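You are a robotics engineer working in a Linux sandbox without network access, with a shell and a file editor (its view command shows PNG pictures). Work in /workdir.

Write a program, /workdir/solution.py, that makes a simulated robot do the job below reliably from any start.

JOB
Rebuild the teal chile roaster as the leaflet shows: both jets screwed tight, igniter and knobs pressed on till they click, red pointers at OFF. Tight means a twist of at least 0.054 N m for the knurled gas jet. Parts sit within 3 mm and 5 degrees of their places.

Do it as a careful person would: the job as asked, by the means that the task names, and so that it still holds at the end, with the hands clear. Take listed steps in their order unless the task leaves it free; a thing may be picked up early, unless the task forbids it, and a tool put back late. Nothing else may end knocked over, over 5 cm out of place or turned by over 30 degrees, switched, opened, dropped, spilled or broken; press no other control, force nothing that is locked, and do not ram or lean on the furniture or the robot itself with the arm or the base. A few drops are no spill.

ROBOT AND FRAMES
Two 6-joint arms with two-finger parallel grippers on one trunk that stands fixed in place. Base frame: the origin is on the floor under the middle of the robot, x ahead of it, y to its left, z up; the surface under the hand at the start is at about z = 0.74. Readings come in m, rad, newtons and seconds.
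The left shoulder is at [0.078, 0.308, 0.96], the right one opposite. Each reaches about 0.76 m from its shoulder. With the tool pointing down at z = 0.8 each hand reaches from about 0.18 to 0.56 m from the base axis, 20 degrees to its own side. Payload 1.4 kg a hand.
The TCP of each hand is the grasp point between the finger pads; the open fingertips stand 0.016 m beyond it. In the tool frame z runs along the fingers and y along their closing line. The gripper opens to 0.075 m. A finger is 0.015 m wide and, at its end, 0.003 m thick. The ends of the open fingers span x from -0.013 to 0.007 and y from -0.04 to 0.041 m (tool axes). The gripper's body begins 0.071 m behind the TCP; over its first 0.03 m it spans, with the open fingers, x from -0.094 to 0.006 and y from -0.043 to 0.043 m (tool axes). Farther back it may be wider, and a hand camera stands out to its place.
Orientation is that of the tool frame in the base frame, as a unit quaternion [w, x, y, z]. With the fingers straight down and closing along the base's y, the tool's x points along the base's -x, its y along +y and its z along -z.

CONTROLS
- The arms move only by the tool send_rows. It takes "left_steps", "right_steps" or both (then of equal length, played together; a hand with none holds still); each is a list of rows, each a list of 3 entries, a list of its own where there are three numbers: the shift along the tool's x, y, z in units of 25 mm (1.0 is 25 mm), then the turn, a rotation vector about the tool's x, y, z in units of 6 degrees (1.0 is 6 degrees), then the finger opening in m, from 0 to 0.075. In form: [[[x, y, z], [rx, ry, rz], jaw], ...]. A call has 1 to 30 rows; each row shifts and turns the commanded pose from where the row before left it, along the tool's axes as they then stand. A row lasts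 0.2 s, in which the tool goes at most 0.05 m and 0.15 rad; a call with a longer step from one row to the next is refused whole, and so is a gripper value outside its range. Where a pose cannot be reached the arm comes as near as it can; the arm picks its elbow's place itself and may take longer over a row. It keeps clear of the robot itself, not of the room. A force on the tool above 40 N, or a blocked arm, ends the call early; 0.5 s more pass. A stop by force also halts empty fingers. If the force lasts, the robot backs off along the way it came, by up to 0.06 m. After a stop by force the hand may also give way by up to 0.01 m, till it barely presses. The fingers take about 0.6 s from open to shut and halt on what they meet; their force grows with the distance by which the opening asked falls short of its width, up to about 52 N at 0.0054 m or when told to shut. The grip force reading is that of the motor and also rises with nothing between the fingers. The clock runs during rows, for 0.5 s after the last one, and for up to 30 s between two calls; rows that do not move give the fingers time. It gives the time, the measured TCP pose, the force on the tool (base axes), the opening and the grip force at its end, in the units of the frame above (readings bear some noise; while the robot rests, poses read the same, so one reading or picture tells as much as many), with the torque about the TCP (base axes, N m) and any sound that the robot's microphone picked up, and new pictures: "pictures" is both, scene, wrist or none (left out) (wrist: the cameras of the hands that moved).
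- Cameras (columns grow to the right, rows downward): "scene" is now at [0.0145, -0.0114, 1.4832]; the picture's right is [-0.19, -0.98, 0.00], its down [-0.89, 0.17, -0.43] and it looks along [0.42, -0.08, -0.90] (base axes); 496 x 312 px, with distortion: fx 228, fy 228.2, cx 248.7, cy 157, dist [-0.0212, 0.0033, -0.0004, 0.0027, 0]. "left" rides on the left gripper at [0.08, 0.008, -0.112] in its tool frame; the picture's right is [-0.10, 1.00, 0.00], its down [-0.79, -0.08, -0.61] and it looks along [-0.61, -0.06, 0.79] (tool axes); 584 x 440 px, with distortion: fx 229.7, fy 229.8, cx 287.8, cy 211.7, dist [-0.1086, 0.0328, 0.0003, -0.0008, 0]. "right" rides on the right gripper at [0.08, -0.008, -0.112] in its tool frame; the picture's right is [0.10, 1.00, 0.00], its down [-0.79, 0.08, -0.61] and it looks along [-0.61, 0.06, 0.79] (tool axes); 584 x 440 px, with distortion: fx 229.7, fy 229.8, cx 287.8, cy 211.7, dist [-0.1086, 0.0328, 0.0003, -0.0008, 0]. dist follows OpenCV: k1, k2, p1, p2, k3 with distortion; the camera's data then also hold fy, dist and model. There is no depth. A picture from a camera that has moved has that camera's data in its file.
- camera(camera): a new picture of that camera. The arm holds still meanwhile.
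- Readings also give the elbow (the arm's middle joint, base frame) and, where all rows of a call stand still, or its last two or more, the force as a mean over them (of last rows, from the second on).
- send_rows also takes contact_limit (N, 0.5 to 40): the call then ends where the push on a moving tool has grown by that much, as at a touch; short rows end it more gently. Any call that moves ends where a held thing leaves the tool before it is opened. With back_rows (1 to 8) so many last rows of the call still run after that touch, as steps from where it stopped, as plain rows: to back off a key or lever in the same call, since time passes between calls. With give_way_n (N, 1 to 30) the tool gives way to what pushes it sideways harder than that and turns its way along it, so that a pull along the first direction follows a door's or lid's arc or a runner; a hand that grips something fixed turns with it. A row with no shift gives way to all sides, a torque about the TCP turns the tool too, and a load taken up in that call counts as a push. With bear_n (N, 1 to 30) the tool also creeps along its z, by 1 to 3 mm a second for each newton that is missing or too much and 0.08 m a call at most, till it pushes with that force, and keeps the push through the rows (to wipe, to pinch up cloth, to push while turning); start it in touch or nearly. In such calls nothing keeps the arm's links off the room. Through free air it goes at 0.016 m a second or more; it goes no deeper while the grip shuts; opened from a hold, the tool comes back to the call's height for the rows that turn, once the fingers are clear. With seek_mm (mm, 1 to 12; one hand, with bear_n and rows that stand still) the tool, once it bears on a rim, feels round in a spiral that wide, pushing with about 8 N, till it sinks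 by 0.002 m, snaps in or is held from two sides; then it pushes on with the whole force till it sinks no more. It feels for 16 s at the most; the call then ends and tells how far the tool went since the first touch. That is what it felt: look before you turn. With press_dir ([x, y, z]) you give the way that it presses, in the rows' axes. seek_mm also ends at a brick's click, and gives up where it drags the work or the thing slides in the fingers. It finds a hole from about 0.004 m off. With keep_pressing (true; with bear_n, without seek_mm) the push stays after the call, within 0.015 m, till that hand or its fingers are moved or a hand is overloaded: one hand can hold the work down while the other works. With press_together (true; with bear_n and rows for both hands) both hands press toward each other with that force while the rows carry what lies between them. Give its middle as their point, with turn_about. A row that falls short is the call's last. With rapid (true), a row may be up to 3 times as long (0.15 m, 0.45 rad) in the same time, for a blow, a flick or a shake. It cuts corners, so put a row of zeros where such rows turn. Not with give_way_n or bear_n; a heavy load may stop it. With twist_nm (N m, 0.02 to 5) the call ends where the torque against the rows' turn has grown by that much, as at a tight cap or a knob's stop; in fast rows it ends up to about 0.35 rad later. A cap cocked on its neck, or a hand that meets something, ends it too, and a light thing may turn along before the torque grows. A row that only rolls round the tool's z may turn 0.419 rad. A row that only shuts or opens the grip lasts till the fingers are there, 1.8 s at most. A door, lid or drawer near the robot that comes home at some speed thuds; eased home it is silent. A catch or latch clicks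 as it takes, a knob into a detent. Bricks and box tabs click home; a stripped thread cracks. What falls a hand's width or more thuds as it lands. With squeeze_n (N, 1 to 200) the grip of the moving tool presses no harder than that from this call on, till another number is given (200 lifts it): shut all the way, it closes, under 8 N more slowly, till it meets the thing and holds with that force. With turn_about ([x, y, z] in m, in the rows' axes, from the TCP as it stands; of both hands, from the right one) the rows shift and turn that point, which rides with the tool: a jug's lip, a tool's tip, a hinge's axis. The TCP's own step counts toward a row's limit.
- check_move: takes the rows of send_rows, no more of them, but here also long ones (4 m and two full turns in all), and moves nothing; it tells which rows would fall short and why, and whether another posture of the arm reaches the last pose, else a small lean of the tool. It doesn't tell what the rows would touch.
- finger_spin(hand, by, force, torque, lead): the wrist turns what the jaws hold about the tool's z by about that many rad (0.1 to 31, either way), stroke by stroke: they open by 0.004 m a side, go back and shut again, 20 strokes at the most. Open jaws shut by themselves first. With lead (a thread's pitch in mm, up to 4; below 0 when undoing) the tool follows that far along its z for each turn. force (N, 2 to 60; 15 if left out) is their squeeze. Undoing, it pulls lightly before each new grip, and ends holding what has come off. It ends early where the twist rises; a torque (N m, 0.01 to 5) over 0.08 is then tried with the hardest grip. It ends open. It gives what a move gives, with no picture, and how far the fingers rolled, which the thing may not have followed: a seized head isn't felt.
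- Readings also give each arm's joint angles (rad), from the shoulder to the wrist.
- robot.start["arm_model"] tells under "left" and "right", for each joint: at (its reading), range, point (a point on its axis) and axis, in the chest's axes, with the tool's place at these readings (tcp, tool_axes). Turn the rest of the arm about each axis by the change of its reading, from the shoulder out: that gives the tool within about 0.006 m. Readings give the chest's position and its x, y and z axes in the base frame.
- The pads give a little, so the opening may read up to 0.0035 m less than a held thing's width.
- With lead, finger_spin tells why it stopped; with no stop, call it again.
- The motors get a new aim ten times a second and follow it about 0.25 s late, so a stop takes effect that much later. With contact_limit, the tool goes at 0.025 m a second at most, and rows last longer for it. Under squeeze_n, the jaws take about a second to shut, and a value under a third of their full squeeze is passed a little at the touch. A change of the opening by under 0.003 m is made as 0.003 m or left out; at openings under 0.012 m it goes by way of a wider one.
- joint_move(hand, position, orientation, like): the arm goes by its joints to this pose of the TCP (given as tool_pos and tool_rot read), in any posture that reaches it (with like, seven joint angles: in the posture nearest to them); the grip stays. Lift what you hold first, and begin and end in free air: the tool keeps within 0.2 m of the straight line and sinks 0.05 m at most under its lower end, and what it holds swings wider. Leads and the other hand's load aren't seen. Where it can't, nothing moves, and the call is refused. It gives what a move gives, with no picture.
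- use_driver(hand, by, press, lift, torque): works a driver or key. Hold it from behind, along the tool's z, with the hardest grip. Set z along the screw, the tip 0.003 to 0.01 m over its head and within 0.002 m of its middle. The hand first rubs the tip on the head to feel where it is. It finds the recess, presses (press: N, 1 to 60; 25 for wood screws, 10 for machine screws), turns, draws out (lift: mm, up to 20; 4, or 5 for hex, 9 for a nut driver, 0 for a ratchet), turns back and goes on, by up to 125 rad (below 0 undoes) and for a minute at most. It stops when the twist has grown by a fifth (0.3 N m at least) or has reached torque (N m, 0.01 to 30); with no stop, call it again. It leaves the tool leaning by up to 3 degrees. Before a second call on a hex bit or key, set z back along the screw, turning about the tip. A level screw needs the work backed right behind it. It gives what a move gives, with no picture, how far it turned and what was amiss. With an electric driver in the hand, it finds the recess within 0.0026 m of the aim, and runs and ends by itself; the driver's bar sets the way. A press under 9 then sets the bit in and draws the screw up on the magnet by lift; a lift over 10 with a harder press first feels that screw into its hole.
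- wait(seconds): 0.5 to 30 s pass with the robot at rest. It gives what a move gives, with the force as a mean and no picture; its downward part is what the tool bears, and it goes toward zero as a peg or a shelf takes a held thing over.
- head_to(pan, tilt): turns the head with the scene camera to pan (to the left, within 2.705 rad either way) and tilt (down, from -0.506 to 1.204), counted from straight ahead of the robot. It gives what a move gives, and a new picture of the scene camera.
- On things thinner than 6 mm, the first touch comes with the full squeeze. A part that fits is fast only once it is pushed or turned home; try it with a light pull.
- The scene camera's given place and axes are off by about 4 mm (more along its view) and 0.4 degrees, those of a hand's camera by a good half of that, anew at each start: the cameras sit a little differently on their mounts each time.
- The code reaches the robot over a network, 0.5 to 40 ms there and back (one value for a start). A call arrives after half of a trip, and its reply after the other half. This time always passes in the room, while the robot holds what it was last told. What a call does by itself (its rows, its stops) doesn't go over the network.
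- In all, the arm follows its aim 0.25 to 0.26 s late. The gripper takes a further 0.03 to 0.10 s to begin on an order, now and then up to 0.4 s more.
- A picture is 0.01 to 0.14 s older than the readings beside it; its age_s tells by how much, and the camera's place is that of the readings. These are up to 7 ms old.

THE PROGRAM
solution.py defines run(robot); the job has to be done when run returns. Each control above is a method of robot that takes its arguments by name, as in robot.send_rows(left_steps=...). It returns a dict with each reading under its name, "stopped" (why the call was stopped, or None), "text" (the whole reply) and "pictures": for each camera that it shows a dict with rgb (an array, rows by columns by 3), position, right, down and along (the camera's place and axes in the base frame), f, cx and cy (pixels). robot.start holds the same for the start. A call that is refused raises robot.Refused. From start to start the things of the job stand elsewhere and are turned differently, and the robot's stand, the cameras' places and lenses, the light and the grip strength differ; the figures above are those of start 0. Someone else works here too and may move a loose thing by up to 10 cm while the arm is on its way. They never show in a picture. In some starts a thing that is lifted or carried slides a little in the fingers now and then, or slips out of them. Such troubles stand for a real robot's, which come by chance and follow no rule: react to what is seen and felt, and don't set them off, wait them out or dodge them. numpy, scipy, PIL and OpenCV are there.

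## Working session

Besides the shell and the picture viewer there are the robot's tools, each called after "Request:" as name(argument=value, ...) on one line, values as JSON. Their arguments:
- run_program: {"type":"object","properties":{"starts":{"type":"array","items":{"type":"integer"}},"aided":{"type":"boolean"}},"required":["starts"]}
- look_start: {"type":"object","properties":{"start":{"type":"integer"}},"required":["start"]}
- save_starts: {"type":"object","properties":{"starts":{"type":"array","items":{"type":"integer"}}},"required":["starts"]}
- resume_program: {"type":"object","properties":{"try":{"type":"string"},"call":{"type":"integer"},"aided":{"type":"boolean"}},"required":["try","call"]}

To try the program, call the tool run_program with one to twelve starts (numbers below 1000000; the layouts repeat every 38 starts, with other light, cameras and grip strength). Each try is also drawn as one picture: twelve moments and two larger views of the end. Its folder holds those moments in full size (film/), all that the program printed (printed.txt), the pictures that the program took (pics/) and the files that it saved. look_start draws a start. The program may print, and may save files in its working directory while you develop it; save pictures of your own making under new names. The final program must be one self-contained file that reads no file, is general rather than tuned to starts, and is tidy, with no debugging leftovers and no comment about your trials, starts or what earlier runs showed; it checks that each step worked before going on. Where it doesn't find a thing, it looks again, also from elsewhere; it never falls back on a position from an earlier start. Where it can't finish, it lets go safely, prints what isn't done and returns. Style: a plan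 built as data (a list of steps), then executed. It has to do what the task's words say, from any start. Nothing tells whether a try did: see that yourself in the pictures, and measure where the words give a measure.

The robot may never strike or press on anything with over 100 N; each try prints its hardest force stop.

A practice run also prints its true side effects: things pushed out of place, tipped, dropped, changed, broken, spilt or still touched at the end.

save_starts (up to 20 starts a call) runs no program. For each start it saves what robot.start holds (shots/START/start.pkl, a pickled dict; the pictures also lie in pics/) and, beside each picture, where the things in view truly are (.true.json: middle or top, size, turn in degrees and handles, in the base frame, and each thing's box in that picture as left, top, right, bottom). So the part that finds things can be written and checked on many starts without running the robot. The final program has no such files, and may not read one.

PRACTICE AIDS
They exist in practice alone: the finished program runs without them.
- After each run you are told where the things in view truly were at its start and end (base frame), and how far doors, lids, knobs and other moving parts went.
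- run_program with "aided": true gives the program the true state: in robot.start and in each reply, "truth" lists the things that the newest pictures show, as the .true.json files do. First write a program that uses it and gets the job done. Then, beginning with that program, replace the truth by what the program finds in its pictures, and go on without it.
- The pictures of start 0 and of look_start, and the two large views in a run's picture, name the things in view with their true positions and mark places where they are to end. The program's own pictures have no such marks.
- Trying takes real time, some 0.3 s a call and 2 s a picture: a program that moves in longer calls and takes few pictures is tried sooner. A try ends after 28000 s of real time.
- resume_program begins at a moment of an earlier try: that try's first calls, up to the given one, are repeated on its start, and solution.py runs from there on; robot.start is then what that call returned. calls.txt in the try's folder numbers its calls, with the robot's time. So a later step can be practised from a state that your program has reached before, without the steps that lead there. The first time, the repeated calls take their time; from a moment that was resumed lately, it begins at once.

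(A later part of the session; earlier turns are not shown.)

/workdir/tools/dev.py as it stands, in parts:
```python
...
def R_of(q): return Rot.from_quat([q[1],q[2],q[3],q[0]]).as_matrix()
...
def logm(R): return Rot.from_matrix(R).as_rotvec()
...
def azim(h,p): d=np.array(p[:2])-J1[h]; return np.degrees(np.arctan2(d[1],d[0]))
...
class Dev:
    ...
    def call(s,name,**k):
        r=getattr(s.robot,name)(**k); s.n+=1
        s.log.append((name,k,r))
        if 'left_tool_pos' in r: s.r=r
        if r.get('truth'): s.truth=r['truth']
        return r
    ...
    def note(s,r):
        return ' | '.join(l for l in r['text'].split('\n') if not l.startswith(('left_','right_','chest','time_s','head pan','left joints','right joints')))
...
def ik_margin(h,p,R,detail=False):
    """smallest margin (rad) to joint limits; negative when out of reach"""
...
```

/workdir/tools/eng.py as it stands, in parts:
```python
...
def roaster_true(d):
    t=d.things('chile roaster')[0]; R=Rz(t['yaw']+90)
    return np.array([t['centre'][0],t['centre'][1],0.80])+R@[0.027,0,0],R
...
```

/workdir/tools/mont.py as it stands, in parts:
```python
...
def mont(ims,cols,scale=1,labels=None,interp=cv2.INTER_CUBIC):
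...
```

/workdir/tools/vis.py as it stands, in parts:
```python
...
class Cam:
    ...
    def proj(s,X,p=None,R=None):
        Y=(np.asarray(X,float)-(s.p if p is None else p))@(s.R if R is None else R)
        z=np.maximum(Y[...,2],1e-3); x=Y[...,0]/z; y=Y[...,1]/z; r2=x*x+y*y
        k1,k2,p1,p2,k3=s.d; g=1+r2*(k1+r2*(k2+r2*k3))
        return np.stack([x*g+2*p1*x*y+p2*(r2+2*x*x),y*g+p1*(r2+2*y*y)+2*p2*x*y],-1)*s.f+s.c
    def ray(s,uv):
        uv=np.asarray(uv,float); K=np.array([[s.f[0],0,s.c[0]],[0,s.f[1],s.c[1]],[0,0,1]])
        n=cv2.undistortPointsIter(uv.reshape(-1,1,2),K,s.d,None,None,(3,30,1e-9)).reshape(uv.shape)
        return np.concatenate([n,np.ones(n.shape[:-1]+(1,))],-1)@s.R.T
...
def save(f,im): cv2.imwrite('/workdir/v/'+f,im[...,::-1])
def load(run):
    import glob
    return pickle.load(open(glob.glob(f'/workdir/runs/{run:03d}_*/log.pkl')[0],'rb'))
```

Request:
run_program(starts=[2])

```text
start 2: the program ran to its end; ended at 68 s after 44 calls; force stops 0; side effects: none; picture: runs/008_start2/film.png
truly, at the start (base frame, m): chile roaster middle [0.573, 0.0, 0.779], turned -90.0 degrees; burner body middle [0.647, 0.221, 0.767], turned -90.0 degrees; large flame ring middle [0.647, 0.367, 0.753], turned -90.0 degrees; large flame cover middle [0.498, 0.365, 0.752], turned -90.0 degrees; small flame ring middle [0.53, 0.183, 0.753], turned -90.0 degrees; small flame cover middle [0.53, 0.255, 0.753], turned -90.0 degrees; pan support middle [0.47, -0.274, 0.784], turned -179.0 degrees; pan support middle [0.471, -0.314, 0.784], turned -179.0 degrees; pan support middle [0.472, -0.354, 0.784], turned -179.0 degrees; pan support middle [0.472, -0.394, 0.784], turned -179.0 degrees; roasting screen middle [0.622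, -0.3, 0.758], turned -90.0 degrees; knurled gas jet middle [0.427, -0.175, 0.77], turned -89.0 degrees; knurled gas jet middle [0.473, -0.174, 0.77], turned -89.0 degrees; spark igniter middle [0.45, -0.225, 0.769], turned -89.0 degrees; gas knob middle [0.445, 0.187, 0.76], turned -65.0 degrees; gas knob middle [0.397, 0.273, 0.758], turned -73.0 degrees
truly, at the end (base frame, m): chile roaster middle [0.573, 0.0, 0.779], turned -90.0 degrees; burner body middle [0.647, 0.221, 0.767], turned -90.0 degrees; large flame ring middle [0.647, 0.367, 0.753], turned -90.0 degrees; large flame cover middle [0.498, 0.365, 0.752], turned -90.0 degrees; small flame ring middle [0.53, 0.183, 0.753], turned -90.0 degrees; small flame cover middle [0.53, 0.255, 0.753], turned -90.0 degrees; roasting screen middle [0.622, -0.3, 0.758], turned -90.0 degrees; knurled gas jet middle [0.427, -0.175, 0.77], turned -89.0 degrees; knurled gas jet middle [0.473, -0.174, 0.77], turned -89.0 degrees; spark igniter middle [0.45, -0.225, 0.769], turned -89.0 degrees; gas knob middle [0.445, 0.187, 0.76], turned -65.0 degrees; gas knob middle [0.397, 0.273, 0.758], turned -73.0 degrees; mill spindle middle [0.445, 0.498, 0.838], turned -90.0 degrees; crank washer middle [0.445, 0.548, 0.778], turned -90.0 degrees; spindle block middle [0.445, 0.52, 0.758], turned -90.0 degrees; parts stand middle [0.451, -0.285, 0.751], turned -89.0 degrees
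g [ 2.6  6.  -1.8  3.8  4.7  4.1]
8 [ 20.6  12.8 -15.5  14.7  18.9  17.3] lag [ 3.4 11.2 -8.5  9.3  5.1  6.7]
7 [ 20.8  13.4 -15.5  15.9  18.1  17.4] lag [ 0.2  7.6 -5.5  5.1  2.9  3.6]
6 [ 18.2  14.  -17.3  17.1  18.1  18.6] lag [-0.2  4.  -0.7  0.9 -0.1 -0.6]
5 [ 18.1  13.8 -16.6  16.6  18.2  18.4] lag [-3.1  1.2  1.6 -1.6 -3.2 -3.4]
4 [15.1 11.5 -6.1  8.  11.9 16.2] lag [-3.1  0.5 -5.9  4.   0.1 -4.2]
3 [13.9 13.  -8.3 10.6 11.1 14.9] lag [-4.9 -4.  -0.7 -1.6 -2.1 -5.9]
2 [ 8.   8.6 -4.6  6.   9.  10.9] lag [-2.  -2.6 -1.4  0.  -3.  -4.9]
1 [ 7.2  9.  -7.   7.3  7.1 10.1] lag [-4.2 -6.   4.  -4.3 -4.1 -7.1]
0 [ 3.2  0.9  3.8 -2.1  1.1  1.6] lag [-3.2 -0.9 -3.8  2.1 -1.1 -1.6]
-1 [ 2.2  4.3  0.4  0.5  2.3 -1.2] lag [-5.2 -7.3  2.6 -3.5 -5.3 -1.8]
-2 [ -4.   -9.3  19.1 -13.8  -4.9  -3. ] lag [ -2.    3.3 -13.1   7.8  -1.1  -3. ]
-3 [ -3.1  -8.8  18.7 -13.2  -3.   -2.1] lag [-5.9 -0.2 -9.7  4.2 -6.  -6.9]
-4 [ -6.1  -6.8  15.6 -10.2  -3.7  -5.1] lag [-5.9 -5.2 -3.6 -1.8 -8.3 -6.9]
-5 [-10.6 -13.1  22.1 -19.5 -11.   -7.7] lag [-4.4 -1.9 -7.1  4.5 -4.  -7.3]
-6 [-10.9 -13.1  22.  -19.4 -11.   -8. ] lag [ -7.1  -4.9  -4.    1.4  -7.  -10. ]
-7 [-19.3 -14.3  23.2 -20.8 -21.2 -14.5] lag [-1.7 -6.7 -2.2 -0.2  0.2 -6.5]
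-8 [-19.2 -15.6  23.5 -21.7 -20.5 -20.7] lag [-4.8 -8.4  0.5 -2.3 -3.5 -3.3]
-6 [-17.2 -18.6  26.6 -23.7 -19.8 -18.7] lag [-0.8  0.6 -8.6  5.7  1.8  0.7]
-4 [-14.8 -16.3  21.5 -16.4 -19.3 -20.1] lag [ 2.8  4.3 -9.5  4.4  7.3  8.1]
-2 [ -7.  -15.2  15.1  -8.5 -11.7  -8.5] lag [ 1.   9.2 -9.1  2.5  5.7  2.5]
0 [ -3.4 -17.8  18.8 -10.9  -9.1  -4.9] lag [  3.4  17.8 -18.8  10.9   9.1   4.9]
2 [  6.5 -13.6  16.7  -6.9   1.5   3.1] lag [ -0.5  19.6 -22.7  12.9   4.5   2.9]
4 [11.1  1.5 -2.7  5.3  4.8 12.1] lag [ 0.9 10.5 -9.3  6.7  7.2 -0.1]
dither 0 [-0.5  4.2 -6.6  2.7  2.6 -3. ] [ 1.2  0.  -0.2]
dither 1 [-0.3  2.2 -5.6  3.   5.4  3.7] [ 1.1 -0.1  0.4]
dither 0 [-2.2  1.4 -5.   0.9 -2.2 -1.1] [1.2 0.2 0.5]
dither 1 [-4.  -3.1  1.8 -2.9  2.1 -1.4] [ 1.7 -1.1  0.7]
dither 0 [-1.   4.1 -2.8 -1.3 -0.2 -0.5] [ 0.8  0.2 -1.1]
dither 1 [-1.8  7.2 -8.4  5.8  1.7 -2.7] [ 1.  -0.6 -0.8]
dither 0 [-1.1  4.2 -4.7 -2.   1.3  2.1] [ 1.5  0.5 -0.8]
dither 1 [-2.8  5.1 -3.6  0.6 -0.3 -2.5] [ 1.1 -0.6 -1.2]
dither 0 [-2.   5.1 -4.2  0.2  1.1 -1.8] [ 1.2 -0.3 -1.1]
dither 1 [-0.1  0.8  1.4 -2.1  4.3 -0.8] [ 0.5 -0.6 -0.7]
dither 0 [-0.8  1.8 -3.1 -3.   2.4 -0.1] [ 1.6  0.4 -0.2]
dither 1 [-0.4  3.1 -2.7 -2.1  4.   2.2] [ 1.2  0.1 -0.8]
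[-0.5  2.8 -2.2 -2.3  4.   2. ]
```

```bash
cd /workdir; cat runs/008*/printed.txt | head -32
```

```text
1 [ -1.6 -10.3   5.3  -2.   -1.6  -3.1] lag [ 4.6 13.3 -8.3  5.   4.6  6.1]
2 [ 0.2 -8.9  2.8  1.  -2.3 -1.4] lag [ 5.8 14.9 -8.8  5.   8.3  7.4]
3 [ 4.5 -2.1 -1.7  5.3  3.7 -0.8] lag [ 4.5 11.1 -7.3  3.7  5.3  9.8]
4 [ 4.7 -0.2 -2.8  5.6  1.1 -0.6] lag [ 7.3 12.2 -9.2  6.4 10.9 12.6]
5 [14.2  3.8 -4.8  8.1 12.2 15.2] lag [  0.8  11.2 -10.2   6.9   2.8  -0.2]
6 [ 15.6  11.8 -14.7  16.3  11.9  16.7] lag [ 2.4  6.2 -3.3  1.7  6.1  1.3]
7 [ 18.4  15.  -19.2  17.2  16.3  16.9] lag [ 2.6  6.  -1.8  3.8  4.7  4.1]
8 [ 20.6  12.8 -15.5  14.7  18.9  17.3] lag [ 3.4 11.2 -8.5  9.3  5.1  6.7]
7 [ 20.8  13.4 -15.5  15.9  18.1  17.4] lag [ 0.2  7.6 -5.5  5.1  2.9  3.6]
6 [ 18.2  14.  -17.3  17.1  18.1  18.6] lag [-0.2  4.  -0.7  0.9 -0.1 -0.6]
5 [ 18.1  13.8 -16.6  16.6  18.2  18.4] lag [-3.1  1.2  1.6 -1.6 -3.2 -3.4]
4 [15.1 11.5 -6.1  8.  11.9 16.2] lag [-3.1  0.5 -5.9  4.   0.1 -4.2]
3 [13.9 13.  -8.3 10.6 11.1 14.9] lag [-4.9 -4.  -0.7 -1.6 -2.1 -5.9]
2 [ 8.   8.6 -4.6  6.   9.  10.9] lag [-2.  -2.6 -1.4  0.  -3.  -4.9]
1 [ 7.2  9.  -7.   7.3  7.1 10.1] lag [-4.2 -6.   4.  -4.3 -4.1 -7.1]
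0 [ 3.2  0.9  3.8 -2.1  1.1  1.6] lag [-3.2 -0.9 -3.8  2.1 -1.1 -1.6]
-1 [ 2.2  4.3  0.4  0.5  2.3 -1.2] lag [-5.2 -7.3  2.6 -3.5 -5.3 -1.8]
-2 [ -4.   -9.3  19.1 -13.8  -4.9  -3. ] lag [ -2.    3.3 -13.1   7.8  -1.1  -3. ]
-3 [ -3.1  -8.8  18.7 -13.2  -3.   -2.1] lag [-5.9 -0.2 -9.7  4.2 -6.  -6.9]
-4 [ -6.1  -6.8  15.6 -10.2  -3.7  -5.1] lag [-5.9 -5.2 -3.6 -1.8 -8.3 -6.9]
-5 [-10.6 -13.1  22.1 -19.5 -11.   -7.7] lag [-4.4 -1.9 -7.1  4.5 -4.  -7.3]
-6 [-10.9 -13.1  22.  -19.4 -11.   -8. ] lag [ -7.1  -4.9  -4.    1.4  -7.  -10. ]
-7 [-19.3 -14.3  23.2 -20.8 -21.2 -14.5] lag [-1.7 -6.7 -2.2 -0.2  0.2 -6.5]
-8 [-19.2 -15.6  23.5 -21.7 -20.5 -20.7] lag [-4.8 -8.4  0.5 -2.3 -3.5 -3.3]
-6 [-17.2 -18.6  26.6 -23.7 -19.8 -18.7] lag [-0.8  0.6 -8.6  5.7  1.8  0.7]
-4 [-14.8 -16.3  21.5 -16.4 -19.3 -20.1] lag [ 2.8  4.3 -9.5  4.4  7.3  8.1]
-2 [ -7.  -15.2  15.1  -8.5 -11.7  -8.5] lag [ 1.   9.2 -9.1  2.5  5.7  2.5]
0 [ -3.4 -17.8  18.8 -10.9  -9.1  -4.9] lag [  3.4  17.8 -18.8  10.9   9.1   4.9]
2 [  6.5 -13.6  16.7  -6.9   1.5   3.1] lag [ -0.5  19.6 -22.7  12.9   4.5   2.9]
4 [11.1  1.5 -2.7  5.3  4.8 12.1] lag [ 0.9 10.5 -9.3  6.7  7.2 -0.1]
dither 0 [-0.5  4.2 -6.6  2.7  2.6 -3. ] [ 1.2  0.  -0.2]
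dither 1 [-0.3  2.2 -5.6  3.   5.4  3.7] [ 1.1 -0.1  0.4]
```

```bash
cd /workdir; cat > solution.py <<'E'
import sys; sys.path.insert(0,'/workdir/tools')
from eng import *
def run(robot):
    d=Dev(robot); d.show=lambda *a:None
    F=dict(step=0.045,ang=0.14)
    try:
        d.go('left',[0.25,0.45,0.98],ori(30,10),**F); d.go('right',[0.25,-0.45,0.98],ori(-30,10),**F)
        d.call('head_to',pan=0.0,tilt=0.95)
        T=list(d.truth); get=lambda n:[np.array(t['centre']) for t in T if t['name']==n]
        p,R=roaster_true(d); c=p+R@[-0.035,0,0]
        h='right'
        def view(h,t,height,lean,yaw=None):
            az=azim(h,t); yaw=az if yaw is None else yaw
            for k in range(40):
                Rt=ori(yaw,lean+k,az); ray=Rt@np.array([-0.34,0,0.94]); cam=np.array(t)-ray*height/-ray[2]
                tp=cam-Rt@[0.08,0,-0.112]
                if ik_margin(h,tp,Rt)>0.08: break
            d.go(h,tp,Rt,pic='wrist',**F)
        view(h,[0.3,-0.3,0.74],0.25,0)
        view(h,c,0.28,10); view(h,c,0.2,10,100); view(h,c,0.2,10,-20)
        view(h,[c[0]-0.12,c[1]-0.27,0.75],0.30,5); view(h,[c[0]+0.05,c[1]-0.32,0.75],0.30,15)
        js=get('knurled gas jet')
        if js: view(h,js[0],0.17,0,0)
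        js=get('spark igniter')
        if js: view(h,js[0],0.19,0,0)
        js=get('pan support')
        if js: view(h,js[1],0.19,0,0)
        d.go('right',[0.25,-0.45,0.98],ori(-30,10),**F)
        h='left'
        view(h,[0.3,0.3,0.74],0.25,0)
        view(h,c,0.28,10); view(h,c,0.2,10,-100)
        view(h,[0.43,c[1]+0.28,0.75],0.32,0); view(h,[0.66,c[1]+0.28,0.75],0.30,15)
        for n in('burner body','large flame ring','large flame cover','small flame ring','small flame cover','gas knob'):
            js=get(n)
            if js: view(h,js[0],0.16,0)
    finally: d.save()
E
```

```text
(no output)
```

Request:
run_program(starts=[1,4,9,11,25,32], aided=true)

```text
start 1: the program ran to its end; ended at 43 s after 24 calls; force stops 1, the hardest at 40 N; side effects: none; picture: runs/009_start1/film.png
truly, at the start (base frame, m): chile roaster middle [0.61, 0.001, 0.779], turned -90.0 degrees; burner body middle [0.763, 0.207, 0.767], turned -91.0 degrees; large flame ring middle [0.718, 0.36, 0.753], turned -88.0 degrees; large flame cover middle [0.548, 0.365, 0.752], turned -90.0 degrees; small flame ring middle [0.6, 0.181, 0.753], turned 127.0 degrees; small flame cover middle [0.401, 0.355, 0.747], turned -110.0 degrees; pan support middle [0.514, -0.285, 0.784], turned -180.0 degrees; pan support middle [0.514, -0.325, 0.784], turned -180.0 degrees; pan support middle [0.514, -0.365, 0.784], turned -180.0 degrees; pan support middle [0.514, -0.405, 0.784], turned -180.0 degrees; roasting screen middle [0.672, -0.3, 0.758], turned -90.0 degrees; knurled gas jet middle [0.472, -0.185, 0.77], turned -90.0 degrees; knurled gas jet middle [0.518, -0.185, 0.77], turned -90.0 degrees; spark igniter middle [0.443, -0.264, 0.746], turned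 89.0 degrees; gas knob middle [0.524, 0.19, 0.76], turned -151.0 degrees; gas knob middle [0.495, 0.259, 0.76], turned -125.0 degrees
truly, at the end (base frame, m): chile roaster middle [0.61, 0.001, 0.779], turned -90.0 degrees; burner body middle [0.763, 0.207, 0.767], turned -91.0 degrees; large flame ring middle [0.718, 0.36, 0.753], turned -88.0 degrees; large flame cover middle [0.548, 0.365, 0.752], turned -90.0 degrees; small flame ring middle [0.6, 0.181, 0.753], turned 127.0 degrees; pan support middle [0.521, -0.331, 0.784], turned -179.0 degrees; pan support middle [0.522, -0.373, 0.785], turned -179.0 degrees; pan support middle [0.523, -0.411, 0.784], turned -179.0 degrees; pan support middle [0.525, -0.453, 0.785], turned -179.0 degrees; roasting screen middle [0.672, -0.3, 0.758], turned -90.0 degrees; knurled gas jet middle [0.477, -0.232, 0.77], turned -89.0 degrees; knurled gas jet middle [0.523, -0.231, 0.77], turned -89.0 degrees; spark igniter middle [0.436, -0.264, 0.746], turned 179.0 degrees; gas knob middle [0.524, 0.19, 0.76], turned -151.0 degrees; gas knob middle [0.495, 0.259, 0.76], turned -125.0 degrees; burner board middle [0.61, 0.295, 0.743], turned -90.0 degrees

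start 4: the program ran to its end; ended at 41 s after 24 calls; force stops 0; side effects: none; picture: runs/009_start4/film.png
truly, at the start (base frame, m): chile roaster middle [0.56, -0.014, 0.779], turned -89.0 degrees; burner body middle [0.647, 0.221, 0.767], turned -90.0 degrees; large flame ring middle [0.709, 0.357, 0.753], turned 6.0 degrees; large flame cover middle [0.498, 0.365, 0.752], turned -90.0 degrees; small flame ring middle [0.356, 0.309, 0.747], turned 1.0 degrees; small flame cover middle [0.52, 0.246, 0.753], turned -2.0 degrees; pan support middle [0.464, -0.285, 0.784], turned -180.0 degrees; pan support middle [0.464, -0.325, 0.784], turned -180.0 degrees; pan support middle [0.464, -0.365, 0.784], turned -180.0 degrees; pan support middle [0.464, -0.405, 0.784], turned -180.0 degrees; roasting screen middle [0.624, -0.306, 0.758], turned -91.0 degrees; knurled gas jet middle [0.422, -0.185, 0.77], turned -90.0 degrees; knurled gas jet middle [0.468, -0.185, 0.77], turned -90.0 degrees; spark igniter middle [0.445, -0.235, 0.769], turned -90.0 degrees; gas knob middle [0.415, 0.187, 0.76], turned 160.0 degrees; gas knob middle [0.381, 0.25, 0.754], turned 9.0 degrees
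truly, at the end (base frame, m): chile roaster middle [0.561, -0.016, 0.779], turned -88.0 degrees; burner body middle [0.647, 0.221, 0.767], turned -90.0 degrees; large flame ring middle [0.709, 0.357, 0.753], turned 6.0 degrees; large flame cover middle [0.498, 0.365, 0.752], turned -90.0 degrees; small flame ring middle [0.356, 0.309, 0.747], turned 1.0 degrees; small flame cover middle [0.52, 0.246, 0.753], turned -2.0 degrees; pan support middle [0.464, -0.285, 0.784], turned -180.0 degrees; roasting screen middle [0.624, -0.306, 0.758], turned -91.0 degrees; knurled gas jet middle [0.422, -0.185, 0.77], turned -90.0 degrees; knurled gas jet middle [0.468, -0.185, 0.77], turned -90.0 degrees; spark igniter middle [0.445, -0.235, 0.769], turned -90.0 degrees; gas knob middle [0.415, 0.187, 0.76], turned 160.0 degrees; gas knob middle [0.381, 0.25, 0.754], turned 9.0 degrees; burner board middle [0.56, 0.295, 0.743], turned -90.0 degrees; parts stand middle [0.445, -0.295, 0.751], turned -90.0 degrees; leaflet middle [0.841, -0.26, 0.873], turned -90.0 degrees

start 9: the program ran to its end; ended at 41 s after 24 calls; force stops 0; side effects: none; picture: runs/009_start9/film.png
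truly, at the start (base frame, m): chile roaster middle [0.512, -0.002, 0.779], turned 89.0 degrees; burner body middle [0.647, 0.221, 0.767], turned -90.0 degrees; large flame ring middle [0.647, 0.367, 0.753], turned -90.0 degrees; large flame cover middle [0.498, 0.365, 0.752], turned -90.0 degrees; small flame ring middle [0.53, 0.183, 0.753], turned -90.0 degrees; small flame cover middle [0.53, 0.255, 0.753], turned -90.0 degrees; pan support middle [0.464, -0.285, 0.784], turned 180.0 degrees; pan support middle [0.464, -0.325, 0.784], turned 180.0 degrees; pan support middle [0.464, -0.365, 0.784], turned 180.0 degrees; pan support middle [0.464, -0.405, 0.784], turned 180.0 degrees; roasting screen middle [0.62, -0.322, 0.758], turned -94.0 degrees; knurled gas jet middle [0.422, -0.185, 0.77], turned -90.0 degrees; knurled gas jet middle [0.468, -0.185, 0.77], turned -90.0 degrees; spark igniter middle [0.389, -0.239, 0.746], turned 137.0 degrees; gas knob middle [0.445, 0.187, 0.76], turned -65.0 degrees; gas knob middle [0.445, 0.259, 0.76], turned -125.0 degrees
truly, at the end (base frame, m): chile roaster middle [0.512, -0.002, 0.779], turned 89.0 degrees; burner body middle [0.647, 0.221, 0.767], turned -90.0 degrees; large flame ring middle [0.647, 0.367, 0.753], turned -90.0 degrees; large flame cover middle [0.498, 0.365, 0.752], turned -90.0 degrees; small flame ring middle [0.53, 0.183, 0.753], turned -90.0 degrees; small flame cover middle [0.53, 0.255, 0.753], turned -90.0 degrees; pan support middle [0.464, -0.285, 0.784], turned 180.0 degrees; pan support middle [0.464, -0.325, 0.784], turned 180.0 degrees; roasting screen middle [0.62, -0.322, 0.758], turned -94.0 degrees; knurled gas jet middle [0.422, -0.185, 0.77], turned -90.0 degrees;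 knurled gas jet middle [0.468, -0.185, 0.77], turned -90.0 degrees; spark igniter middle [0.389, -0.239, 0.746], turned 137.0 degrees; gas knob middle [0.445, 0.187, 0.76], turned -65.0 degrees; gas knob middle [0.445, 0.259, 0.76], turned -125.0 degrees; burner board middle [0.56, 0.295, 0.743], turned -90.0 degrees; parts stand middle [0.445, -0.295, 0.751], turned -90.0 degrees

start 11: the program ran to its end; ended at 42 s after 24 calls; force stops 1, the hardest at 40 N; side effects: none; picture: runs/009_start11/film.png
truly, at the start (base frame, m): chile roaster middle [0.568, -0.013, 0.779], turned -88.0 degrees; burner body middle [0.647, 0.221, 0.767], turned -90.0 degrees; large flame ring middle [0.63, 0.349, 0.753], turned -91.0 degrees; large flame cover middle [0.454, 0.371, 0.752], turned -87.0 degrees; small flame ring middle [0.53, 0.183, 0.753], turned -90.0 degrees; small flame cover middle [0.546, 0.245, 0.753], turned -173.0 degrees; pan support middle [0.464, -0.285, 0.784], turned -180.0 degrees; pan support middle [0.464, -0.325, 0.784], turned -180.0 degrees; pan support middle [0.464, -0.365, 0.784], turned -180.0 degrees; pan support middle [0.464, -0.405, 0.784], turned -180.0 degrees; roasting screen middle [0.626, -0.401, 0.758], turned 89.0 degrees; knurled gas jet middle [0.422, -0.185, 0.77], turned -90.0 degrees; knurled gas jet middle [0.468, -0.185, 0.77], turned -90.0 degrees; spark igniter middle [0.389, -0.229, 0.746], turned 139.0 degrees; gas knob middle [0.469, 0.174, 0.76], turned -133.0 degrees; gas knob middle [0.477, 0.26, 0.76], turned -178.0 degrees
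truly, at the end (base frame, m): chile roaster middle [0.568, -0.013, 0.779], turned -88.0 degrees; burner body middle [0.647, 0.221, 0.767], turned -90.0 degrees; large flame ring middle [0.63, 0.349, 0.753], turned -91.0 degrees; large flame cover middle [0.454, 0.371, 0.752], turned -87.0 degrees; small flame ring middle [0.53, 0.183, 0.753], turned -90.0 degrees; small flame cover middle [0.546, 0.245, 0.753], turned -173.0 degrees; pan support middle [0.464, -0.285, 0.784], turned -180.0 degrees; pan support middle [0.464, -0.325, 0.784], turned -180.0 degrees; pan support middle [0.464, -0.365, 0.784], turned -180.0 degrees; pan support middle [0.464, -0.405, 0.784], turned -180.0 degrees; roasting screen middle [0.626, -0.401, 0.758], turned 89.0 degrees; knurled gas jet middle [0.422, -0.185, 0.77], turned -90.0 degrees; knurled gas jet middle [0.468, -0.185, 0.77], turned -90.0 degrees; spark igniter middle [0.389, -0.229, 0.746], turned 139.0 degrees; gas knob middle [0.469, 0.174, 0.76], turned -133.0 degrees; gas knob middle [0.477, 0.26, 0.76], turned -178.0 degrees

start 25: the program ran to its end; ended at 44 s after 24 calls; force stops 1, the hardest at 40 N; side effects: none; picture: runs/009_start25/film.png
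truly, at the start (base frame, m): chile roaster middle [0.539, 0.094, 0.779], turned -88.0 degrees; burner body middle [0.707, 0.326, 0.767], turned 176.0 degrees; large flame ring middle [0.68, 0.459, 0.753], turned 2.0 degrees; large flame cover middle [0.401, 0.472, 0.751], turned -169.0 degrees; small flame ring middle [0.536, 0.327, 0.753], turned 45.0 degrees; small flame cover middle [0.519, 0.496, 0.753], turned 148.0 degrees; pan support middle [0.464, -0.185, 0.784], turned -180.0 degrees; pan support middle [0.464, -0.225, 0.784], turned -180.0 degrees; pan support middle [0.464, -0.265, 0.784], turned -180.0 degrees; pan support middle [0.464, -0.305, 0.784], turned -180.0 degrees; roasting screen middle [0.617, -0.2, 0.758], turned -90.0 degrees; knurled gas jet middle [0.422, -0.085, 0.77], turned -90.0 degrees; knurled gas jet middle [0.468, -0.085, 0.77], turned -90.0 degrees; spark igniter middle [0.39, -0.124, 0.746], turned -92.0 degrees; gas knob middle [0.414, 0.292, 0.76], turned 117.0 degrees; gas knob middle [0.445, 0.359, 0.76], turned -125.0 degrees
truly, at the end (base frame, m): chile roaster middle [0.539, 0.094, 0.779], turned -88.0 degrees; burner body middle [0.707, 0.326, 0.767], turned 176.0 degrees; large flame ring middle [0.68, 0.459, 0.753], turned 2.0 degrees; large flame cover middle [0.401, 0.472, 0.751], turned -169.0 degrees; small flame ring middle [0.536, 0.327, 0.753], turned 45.0 degrees; small flame cover middle [0.519, 0.496, 0.753], turned 148.0 degrees; pan support middle [0.464, -0.185, 0.784], turned -180.0 degrees; pan support middle [0.464, -0.225, 0.784], turned -180.0 degrees; pan support middle [0.464, -0.265, 0.784], turned -180.0 degrees; pan support middle [0.464, -0.305, 0.784], turned -180.0 degrees; roasting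 screen middle [0.617, -0.2, 0.758], turned -90.0 degrees; knurled gas jet middle [0.422, -0.085, 0.77], turned -90.0 degrees; knurled gas jet middle [0.468, -0.085, 0.77], turned -90.0 degrees; spark igniter middle [0.39, -0.124, 0.746], turned -92.0 degrees; gas knob middle [0.414, 0.292, 0.76], turned 117.0 degrees; gas knob middle [0.445, 0.359, 0.76], turned -125.0 degrees

start 32: the program ran to its end; ended at 42 s after 24 calls; force stops 0; side effects: none; picture: runs/009_start32/film.png
truly, at the start (base frame, m): chile roaster middle [0.573, 0.05, 0.779], turned -90.0 degrees; burner body middle [0.657, 0.265, 0.767], turned 25.0 degrees; large flame ring middle [0.7, 0.423, 0.753], turned -176.0 degrees; large flame cover middle [0.498, 0.415, 0.752], turned -90.0 degrees; small flame ring middle [0.391, 0.395, 0.75], turned -7.0 degrees; small flame cover middle [0.515, 0.288, 0.753], turned -142.0 degrees; pan support middle [0.464, -0.235, 0.784], turned -180.0 degrees; pan support middle [0.464, -0.275, 0.784], turned -180.0 degrees; pan support middle [0.464, -0.315, 0.784], turned -180.0 degrees; pan support middle [0.464, -0.355, 0.784], turned -180.0 degrees; roasting screen middle [0.622, -0.25, 0.758], turned -90.0 degrees; knurled gas jet middle [0.422, -0.135, 0.77], turned -90.0 degrees; knurled gas jet middle [0.468, -0.135, 0.77], turned -90.0 degrees; spark igniter middle [0.497, -0.199, 0.746], turned -96.0 degrees; gas knob middle [0.39, 0.254, 0.754], turned 118.0 degrees; gas knob middle [0.353, 0.321, 0.754], turned -77.0 degrees
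truly, at the end (base frame, m): chile roaster middle [0.573, 0.05, 0.779], turned -90.0 degrees; burner body middle [0.657, 0.265, 0.767], turned 25.0 degrees; large flame ring middle [0.7, 0.423, 0.753], turned -176.0 degrees; large flame cover middle [0.498, 0.415, 0.752], turned -90.0 degrees; small flame ring middle [0.391, 0.395, 0.75], turned -7.0 degrees; small flame cover middle [0.515, 0.288, 0.753], turned -142.0 degrees; pan support middle [0.464, -0.235, 0.784], turned -180.0 degrees; pan support middle [0.464, -0.275, 0.784], turned -180.0 degrees; pan support middle [0.464, -0.315, 0.784], turned -180.0 degrees; pan support middle [0.464, -0.355, 0.784], turned -180.0 degrees; roasting screen middle [0.622, -0.25, 0.758], turned -90.0 degrees; knurled gas jet middle [0.422, -0.135, 0.77], turned -90.0 degrees; knurled gas jet middle [0.468, -0.135, 0.77], turned -90.0 degrees; spark igniter middle [0.497, -0.199, 0.746], turned -96.0 degrees; gas knob middle [0.39, 0.254, 0.754], turned 118.0 degrees; gas knob middle [0.353, 0.321, 0.754], turned -77.0 degrees
```

```bash
cd /workdir; ls -ld --time-style=full-iso runs/*/log.pkl | tail -7
```

```text
-rw-r--r-- 1 agent agent  2110700 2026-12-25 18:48:35.384011257 +0000 runs/008_start2/log.pkl
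-rw-r--r-- 1 agent agent 18023591 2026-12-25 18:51:09.353450093 +0000 runs/009_start1/log.pkl
-rw-r--r-- 1 agent agent 18022816 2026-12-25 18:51:06.925450004 +0000 runs/009_start11/log.pkl
-rw-r--r-- 1 agent agent 18023823 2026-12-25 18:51:36.101451070 +0000 runs/009_start25/log.pkl
-rw-r--r-- 1 agent agent 18021486 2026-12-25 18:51:08.281450053 +0000 runs/009_start32/log.pkl
-rw-r--r-- 1 agent agent 18021859 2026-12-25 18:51:38.257451149 +0000 runs/009_start4/log.pkl
-rw-r--r-- 1 agent agent 18021514 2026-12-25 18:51:06.533449989 +0000 runs/009_start9/log.pkl
```

```bash
cd /workdir/tools; cat > err2.py <<'E'
from eng import *
from scipy.optimize import least_squares
import sys
g,V=pickle.load(open('geo2.pkl','rb'))
Ls={r:load(r) for r in(5,6)}
for name,sig in dict(joint=[.03]*6+[1e-6]*3+[.002]*3+[.004]*3+[1e-6]*3, tool=[1e-6]*6+[.004]*3+[.005]*3+[.05]*3+[1e-6]*3,
     both=[.02]*6+[.003]*3+[.004]*3+[.04]*3+[1e-6]*3, flex=[.02]*6+[.003]*3+[.004]*3+[.04]*3+[.03]*3).items():
  sig=np.array(sig)
  for run in(5,6):
   for h in('right','left'):
    K=Kin(Ls[run][0][2]['arm_model'][h]); A=[];b=[]
    for p,R,rr,i,hh in V:
        if rr!=run or hh!=h or (run,i) in((6,5),(5,10),(5,2),(6,9),(6,25),(5,6),(6,18)): continue
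        r=Ls[run][i][2]; q=np.array(r[h+'_joint angles'])[IDX]
        tp,tR=np.array(r[h+'_tool_pos']),R_of(r[h+'_tool_rot'])
        Rc=R.T; o=np.array([0.6,0,0.8]); e=np.r_[o+Rc@(tp-p)-tp,logm(Rc)]
        _,_,J,P=K.fk(q); Z=np.zeros((3,3))
        lev=[np.linalg.norm((P[3]-P[1])[:2]),np.linalg.norm((P[3]-P[2])[:2]),J[2,3]]
        A.append(np.hstack([J,np.vstack([np.eye(3),Z]),np.vstack([tR,Z]),np.vstack([Z,tR]),J[:,1:4]*np.array(lev)/0.3]));b.append(e)
    w=np.tile([1/.0007]*3+[1/.004]*3,len(A)); A=np.vstack(A);b=np.concatenate(b)
    x=np.linalg.solve((A.T*w*w)@A+np.diag(1/sig**2),(A.T*w*w)@b); res=(b-A@x).reshape(-1,6)
    print(name,run,h,len(res),'rms',(res[:,:3].std(0)*1000).round(1),np.degrees(res[:,3:].std(0)).round(2),'dq',np.degrees(x[:6]).round(1),(x[6:12]*1000).round(1),np.degrees(x[12:]).round(1))
E
python3 err2.py; python3 - <<'E'
from eng import *
import glob
ims=[]
for s in (1,9,25):
    L=pickle.load(open(f'/workdir/runs/009_start{s}/log.pkl','rb'))
    P=[(i,list(r['pictures'].values())[0]) for i,(n,k,r) in enumerate(L) if i and r.get('pictures')]
    print([i for i,p in P])
    for i in (8,9,17,18): ims.append(dict(P)[i]['rgb'][::-1,::-1][130:])
save('a.png',mont(ims,4,0.85))
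E
```

```text
joint 5 right 9 rms [1.  1.2 1.7] [0.19 0.33 0.2 ] dq [-0.1 -1.3  1.7 -2.2  0.5  3.6] [-0.  -0.  -0.   8.2 -0.  -4.4] [ 0.1 -0.6  0.1  0.   0.  -0. ]
joint 5 left 9 rms [0.7 0.9 1. ] [0.17 0.2  0.12] dq [ 0.6 -0.7  0.7 -1.4  1.7  0.2] [-0.   0.  -0.  -1.5 -0.4  0.3] [-0.2 -0.6 -0.   0.   0.  -0. ]
joint 6 right 9 rms [0.6 0.7 0.9] [0.18 0.24 0.11] dq [ 0.   0.3 -0.1 -0.3  1.2 -0.7] [ 0.   0.   0.   0.3 -0.5 -1.8] [-0. -0. -0.  0. -0. -0.]
joint 6 left 5 rms [0.2 0.9 0.6] [0.16 0.24 0.13] dq [-1.6  2.7 -4.6  4.  -0.8  0.4] [ 0.  -0.   0.   1.6 -2.8  1.5] [-0.   0.4  0.   0.  -0.  -0. ]
tool 5 right 9 rms [0.9 1.1 2.1] [0.76 0.87 0.21] dq [-0. -0. -0. -0.  0.  0.] [ 2.4 -1.8  1.4  5.7  2.6 -5.5] [ 0.7 -2.   3.8 -0.  -0.  -0. ]
tool 5 left 9 rms [0.8 1.5 1.1] [0.61 0.25 0.15] dq [ 0. -0. -0. -0.  0.  0.] [ 0.   0.1  2.3 -5.4 -0.6  0.7] [-1.8 -1.8  0.3 -0.  -0.   0. ]
tool 6 right 9 rms [0.6 0.7 1. ] [0.47 0.33 0.09] dq [-0.  0.  0.  0.  0. -0.] [ 3.  -2.2 -2.4  0.6 -1.1 -2.4] [ 1.   0.1 -0.7  0.   0.  -0. ]
tool 6 left 5 rms [0.8 0.6 1.3] [0.69 0.54 0.25] dq [-0.  0.  0.  0. -0.  0.] [ 5.   9.1 -2.9  4.  -0.9  1.6] [ 0.5  2.2 -1.9  0.   0.  -0. ]
both 5 right 9 rms [0.7 0.6 1.2] [0.18 0.28 0.2 ] dq [-0.3 -0.1  0.  -2.2  0.5  0.8] [-6.3 -1.9 -0.1  6.9  2.1 -6.4] [ 0.  -0.3  2.7  0.  -0.  -0. ]
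both 5 left 9 rms [0.6 0.8 0.8] [0.18 0.19 0.12] dq [ 0.7 -0.1  0.1 -1.3  1.6  0.1] [-2.2  2.6  0.8 -3.1 -0.6  0.1] [-0.4 -0.6 -0.2  0.   0.  -0. ]
both 6 right 9 rms [0.5 0.5 0.8] [0.22 0.23 0.09] dq [ 0.2  0.1  0.4 -0.4  1.3 -0.1] [ 2.4 -0.8  0.4  0.6 -1.  -1.8] [ 0.  -0.2 -0.3  0.  -0.  -0. ]
both 6 left 5 rms [0.2 0.7 0.7] [0.15 0.22 0.13] dq [-1.1  0.6 -0.4  1.9 -0.8  0.2] [ 6.6 -0.8  1.8  2.9 -1.4  1.6] [-0.2  0.4 -0.6  0.  -0.  -0. ]
flex 5 right 9 rms [0.7 0.6 1. ] [0.19 0.25 0.2 ] dq [-0.2 -1.4  1.3 -1.8  0.5  0.8] [-5.3 -1.7 -0.7  7.   1.8 -3.9] [ 0.  -0.4  2.8  0.6 -1.6 -0.9]
flex 5 left 9 rms [0.5 0.7 0.6] [0.16 0.18 0.12] dq [ 0.7 -1.3  0.5 -1.1  1.6  0.1] [-1.5  2.  -0.4 -3.1 -0.3  1.4] [-0.3 -0.6 -0.3  0.5 -0.2 -0.5]
flex 6 right 9 rms [0.5 0.6 0.6] [0.15 0.11 0.09] dq [ 0.2 -0.8  1.1 -0.2  1.2 -0.2] [ 1.7 -0.9  0.4  0.7 -1.1  1.1] [ 0.1 -0.1 -0.3  0.4 -1.1 -1.2]
flex 6 left 5 rms [0.2 0.7 0.5] [0.14 0.17 0.13] dq [-1.2 -0.4 -0.3  2.2 -0.8  0.2] [ 5.9 -0.4  2.1  2.7 -1.7  3.3] [-0.1  0.4 -0.5  0.7 -0.7 -0.8]
[3, 4, 5, 6, 7, 8, 9, 10, 11, 12, 14, 15, 16, 17, 18, 19, 20, 21, 22, 23, 24]
[3, 4, 5, 6, 7, 8, 9, 10, 11, 12, 14, 15, 16, 17, 18, 19, 20, 21, 22, 23, 24]
[3, 4, 5, 6, 7, 8, 9, 10, 11, 12, 14, 15, 16, 17, 18, 19, 20, 21, 22, 23, 24]
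```

View /workdir/v/a.png

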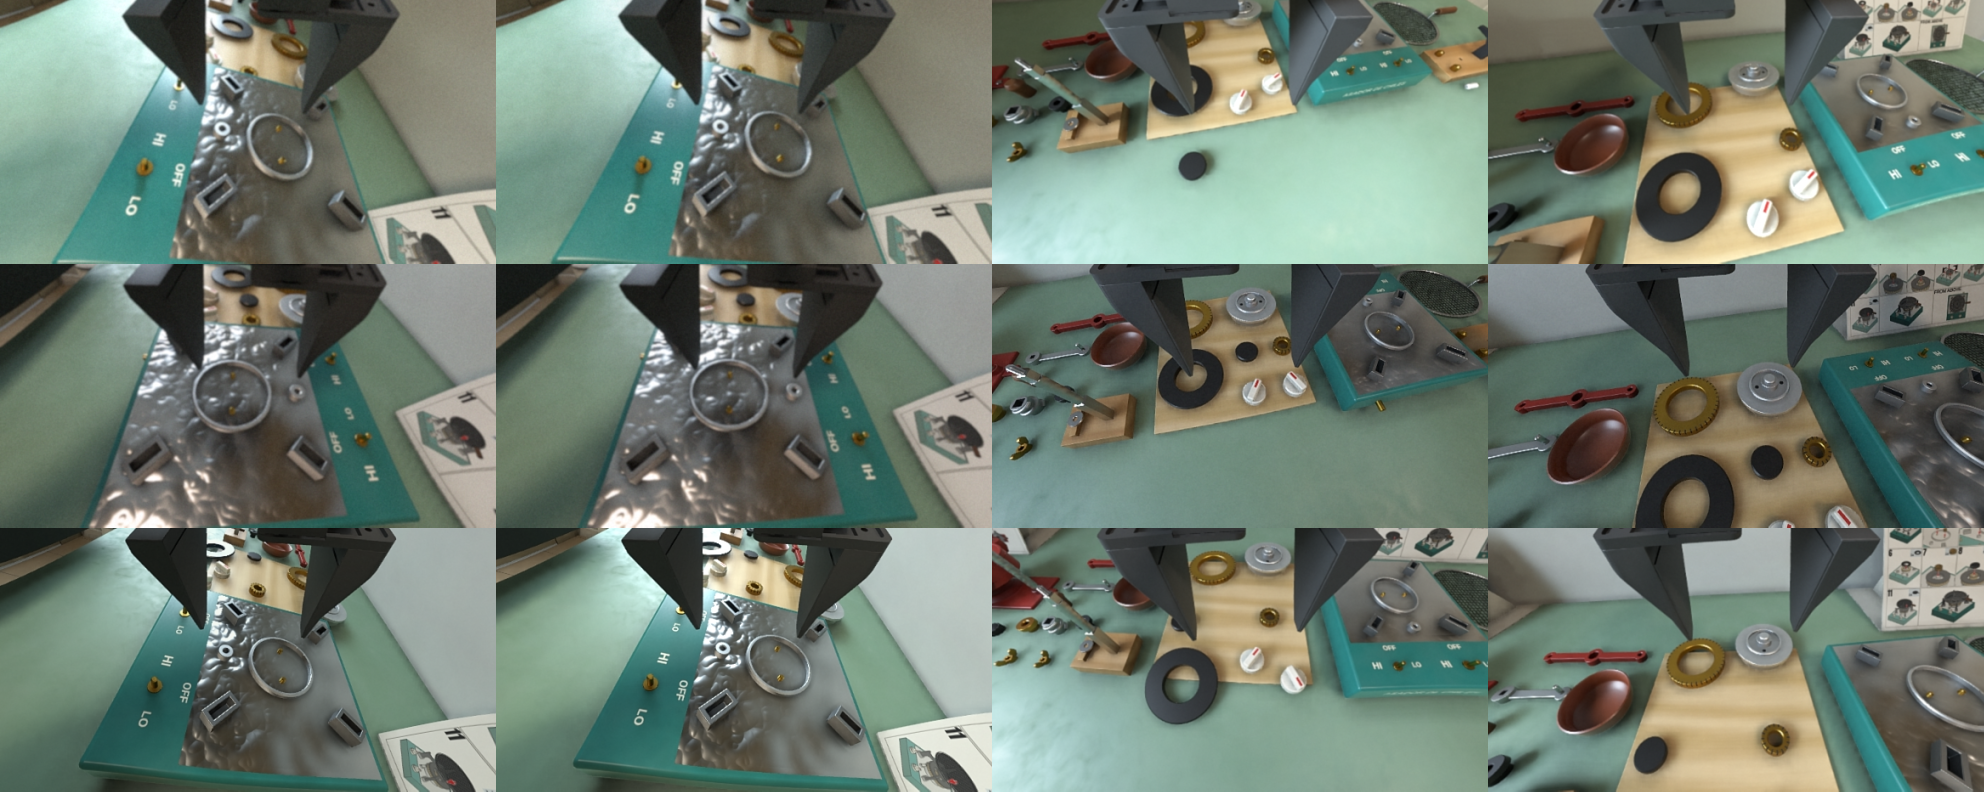

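```bash
cd /workdir/tools; python3 - <<'E'
from eng import *
for s in (1,25):
    L=pickle.load(open(f'/workdir/runs/009_start{s}/log.pkl','rb'))
    for i,(n,k,r) in enumerate(L[:14]):
        if 'right_steps' in k: print(i,len(k['right_steps']),r['right_tool_pos'],r['right_joint angles'],Dev.note(None,r)[:250])
E
```

```text
2 5 [0.2499, -0.4514, 0.9795] [-0.66, -0.099, 0.0, 1.906, 1.169, 1.552, -0.14] 
4 6 [0.2887, -0.2981, 0.8785] [0.005, 0.086, 0.0, 2.152, 0.904, 1.569, 0.003] 
5 9 [0.4898, -0.066, 1.0033] [0.497, 0.841, 0.0, 0.531, 1.407, 1.566, -0.002] 
6 10 [0.5662, -0.023, 0.9065] [0.578, 1.105, 0.0, 0.482, 1.171, 1.595, -1.168] 
7 16 [0.5633, -0.0222, 0.9085] [0.574, 1.19, 0.0, 0.293, 1.262, 1.593, -0.972] right hand out of reach, approached as far as the arm can: row 2 (row 2: the arm can't take that pose from this posture; short by 0.002 m and 0.07 rad)
8 8 [0.5629, -0.0224, 0.9082] [0.574, 1.211, 0.0, 0.251, 1.286, 1.595, -0.974] right hand out of reach, approached as far as the arm can: row 1 (row 1: the arm can't take that pose from this posture; short by 0.038 m and 0.07 rad)
9 4 [0.5629, -0.0236, 0.9062] [0.572, 1.222, 0.0, 0.237, 1.295, 1.595, -0.974] right hand out of reach, approached as far as the arm can: row 1 (row 1: the arm can't take that pose from this posture; short by 0.041 m and 0.07 rad)
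10 6 [0.5372, -0.0483, 0.8405] [0.613, 0.86, 0.0, 1.241, 0.606, 1.777, -0.949] stops so far: 1, the hardest at 40 N | stopped in row 5 (right hand): the force on the tool passed its limit at 40 N (the readings are from after the stop); the commanded pose is now the measured one
11 13 [0.4574, -0.2538, 0.8192] [0.098, 0.778, 0.0, 1.389, 0.963, 1.548, 0.077] stops so far: 1, the hardest at 40 N
12 4 [0.5213, -0.3213, 0.8573] [-0.047, 1.133, 0.0, 0.579, 1.449, 1.559, -0.045] stops so far: 1, the hardest at 40 N
13 9 [0.2497, -0.4544, 0.9804] [-0.661, -0.086, 0.0, 1.888, 1.18, 1.566, -0.14] stops so far: 1, the hardest at 40 N
2 5 [0.2504, -0.4498, 0.9788] [-0.653, -0.106, 0.0, 1.916, 1.161, 1.553, -0.134] 
4 6 [0.2901, -0.3024, 0.8786] [-0.01, 0.089, 0.0, 2.147, 0.901, 1.571, -0.007] 
5 10 [0.4306, 0.0102, 1.0027] [0.696, 0.787, 0.0, 0.63, 1.365, 1.571, 0.005] 
6 9 [0.497, 0.0608, 0.9089] [0.763, 1.077, 0.0, 0.515, 1.169, 1.597, -0.984] 
7 16 [0.4951, 0.0623, 0.9164] [0.756, 1.138, 0.0, 0.358, 1.241, 1.595, -0.789] right hand out of reach, approached as far as the arm can: row 2 (row 2: the arm can't take that pose from this posture; short by 0.002 m and 0.07 rad)
8 8 [0.4943, 0.0607, 0.9174] [0.756, 1.14, 0.0, 0.351, 1.255, 1.595, -0.791] right hand out of reach, approached as far as the arm can: row 1 (row 1: the arm can't take that pose from this posture; short by 0.039 m and 0.105 rad)
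9 4 [0.4956, 0.0615, 0.9134] [0.756, 1.182, 0.0, 0.281, 1.285, 1.595, -0.791] right hand out of reach, approached as far as the arm can: row 1 (row 1: the arm can't take that pose from this posture; short by 0.04 m and 0.087 rad)
10 6 [0.4479, 0.0629, 0.8265] [0.846, 1.009, 0.0, 0.958, 0.871, 1.721, -0.628] stops so far: 1, the hardest at 40 N | stopped in row 5 (right hand): the force on the tool passed its limit at 40 N (the readings are from after the stop); the commanded pose is now the measured one
11 12 [0.3946, -0.1306, 0.8216] [0.428, 0.709, 0.0, 1.51, 0.958, 1.587, 0.424] stops so far: 1, the hardest at 40 N
12 4 [0.4685, -0.2269, 0.8635] [0.168, 0.827, 0.0, 1.127, 1.211, 1.592, 0.171] stops so far: 1, the hardest at 40 N
13 9 [0.2488, -0.4575, 0.9864] [-0.658, -0.086, 0.0, 1.868, 1.196, 1.588, -0.138] stops so far: 1, the hardest at 40 N
```

```bash
cd /workdir/tools; python3 - <<'E'
from eng import *
ims=[]
N=('burner body','large flame ring','large flame cover','small flame ring','small flame cover','gas knob')
for s in (9,25,32):
    L=pickle.load(open(f'/workdir/runs/009_start{s}/log.pkl','rb'))
    for i,n in zip(range(19,25),N):
        r=L[i][2]; cam=Cam(r['pictures']['left']); t=[t for t in L[3][2]['truth'] if t['name']==n][0]
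        u=cam.proj(t['centre']); w=90 if i<22 else 45
        c=cv2.getRectSubPix(cam.rgb,(2*w,2*w),tuple(u))[::-1,::-1]
        ims.append(cv2.resize(c,(330,330),interpolation=cv2.INTER_CUBIC))
save('a.png',mont(ims,6))
E
```

```text
(no output)
```

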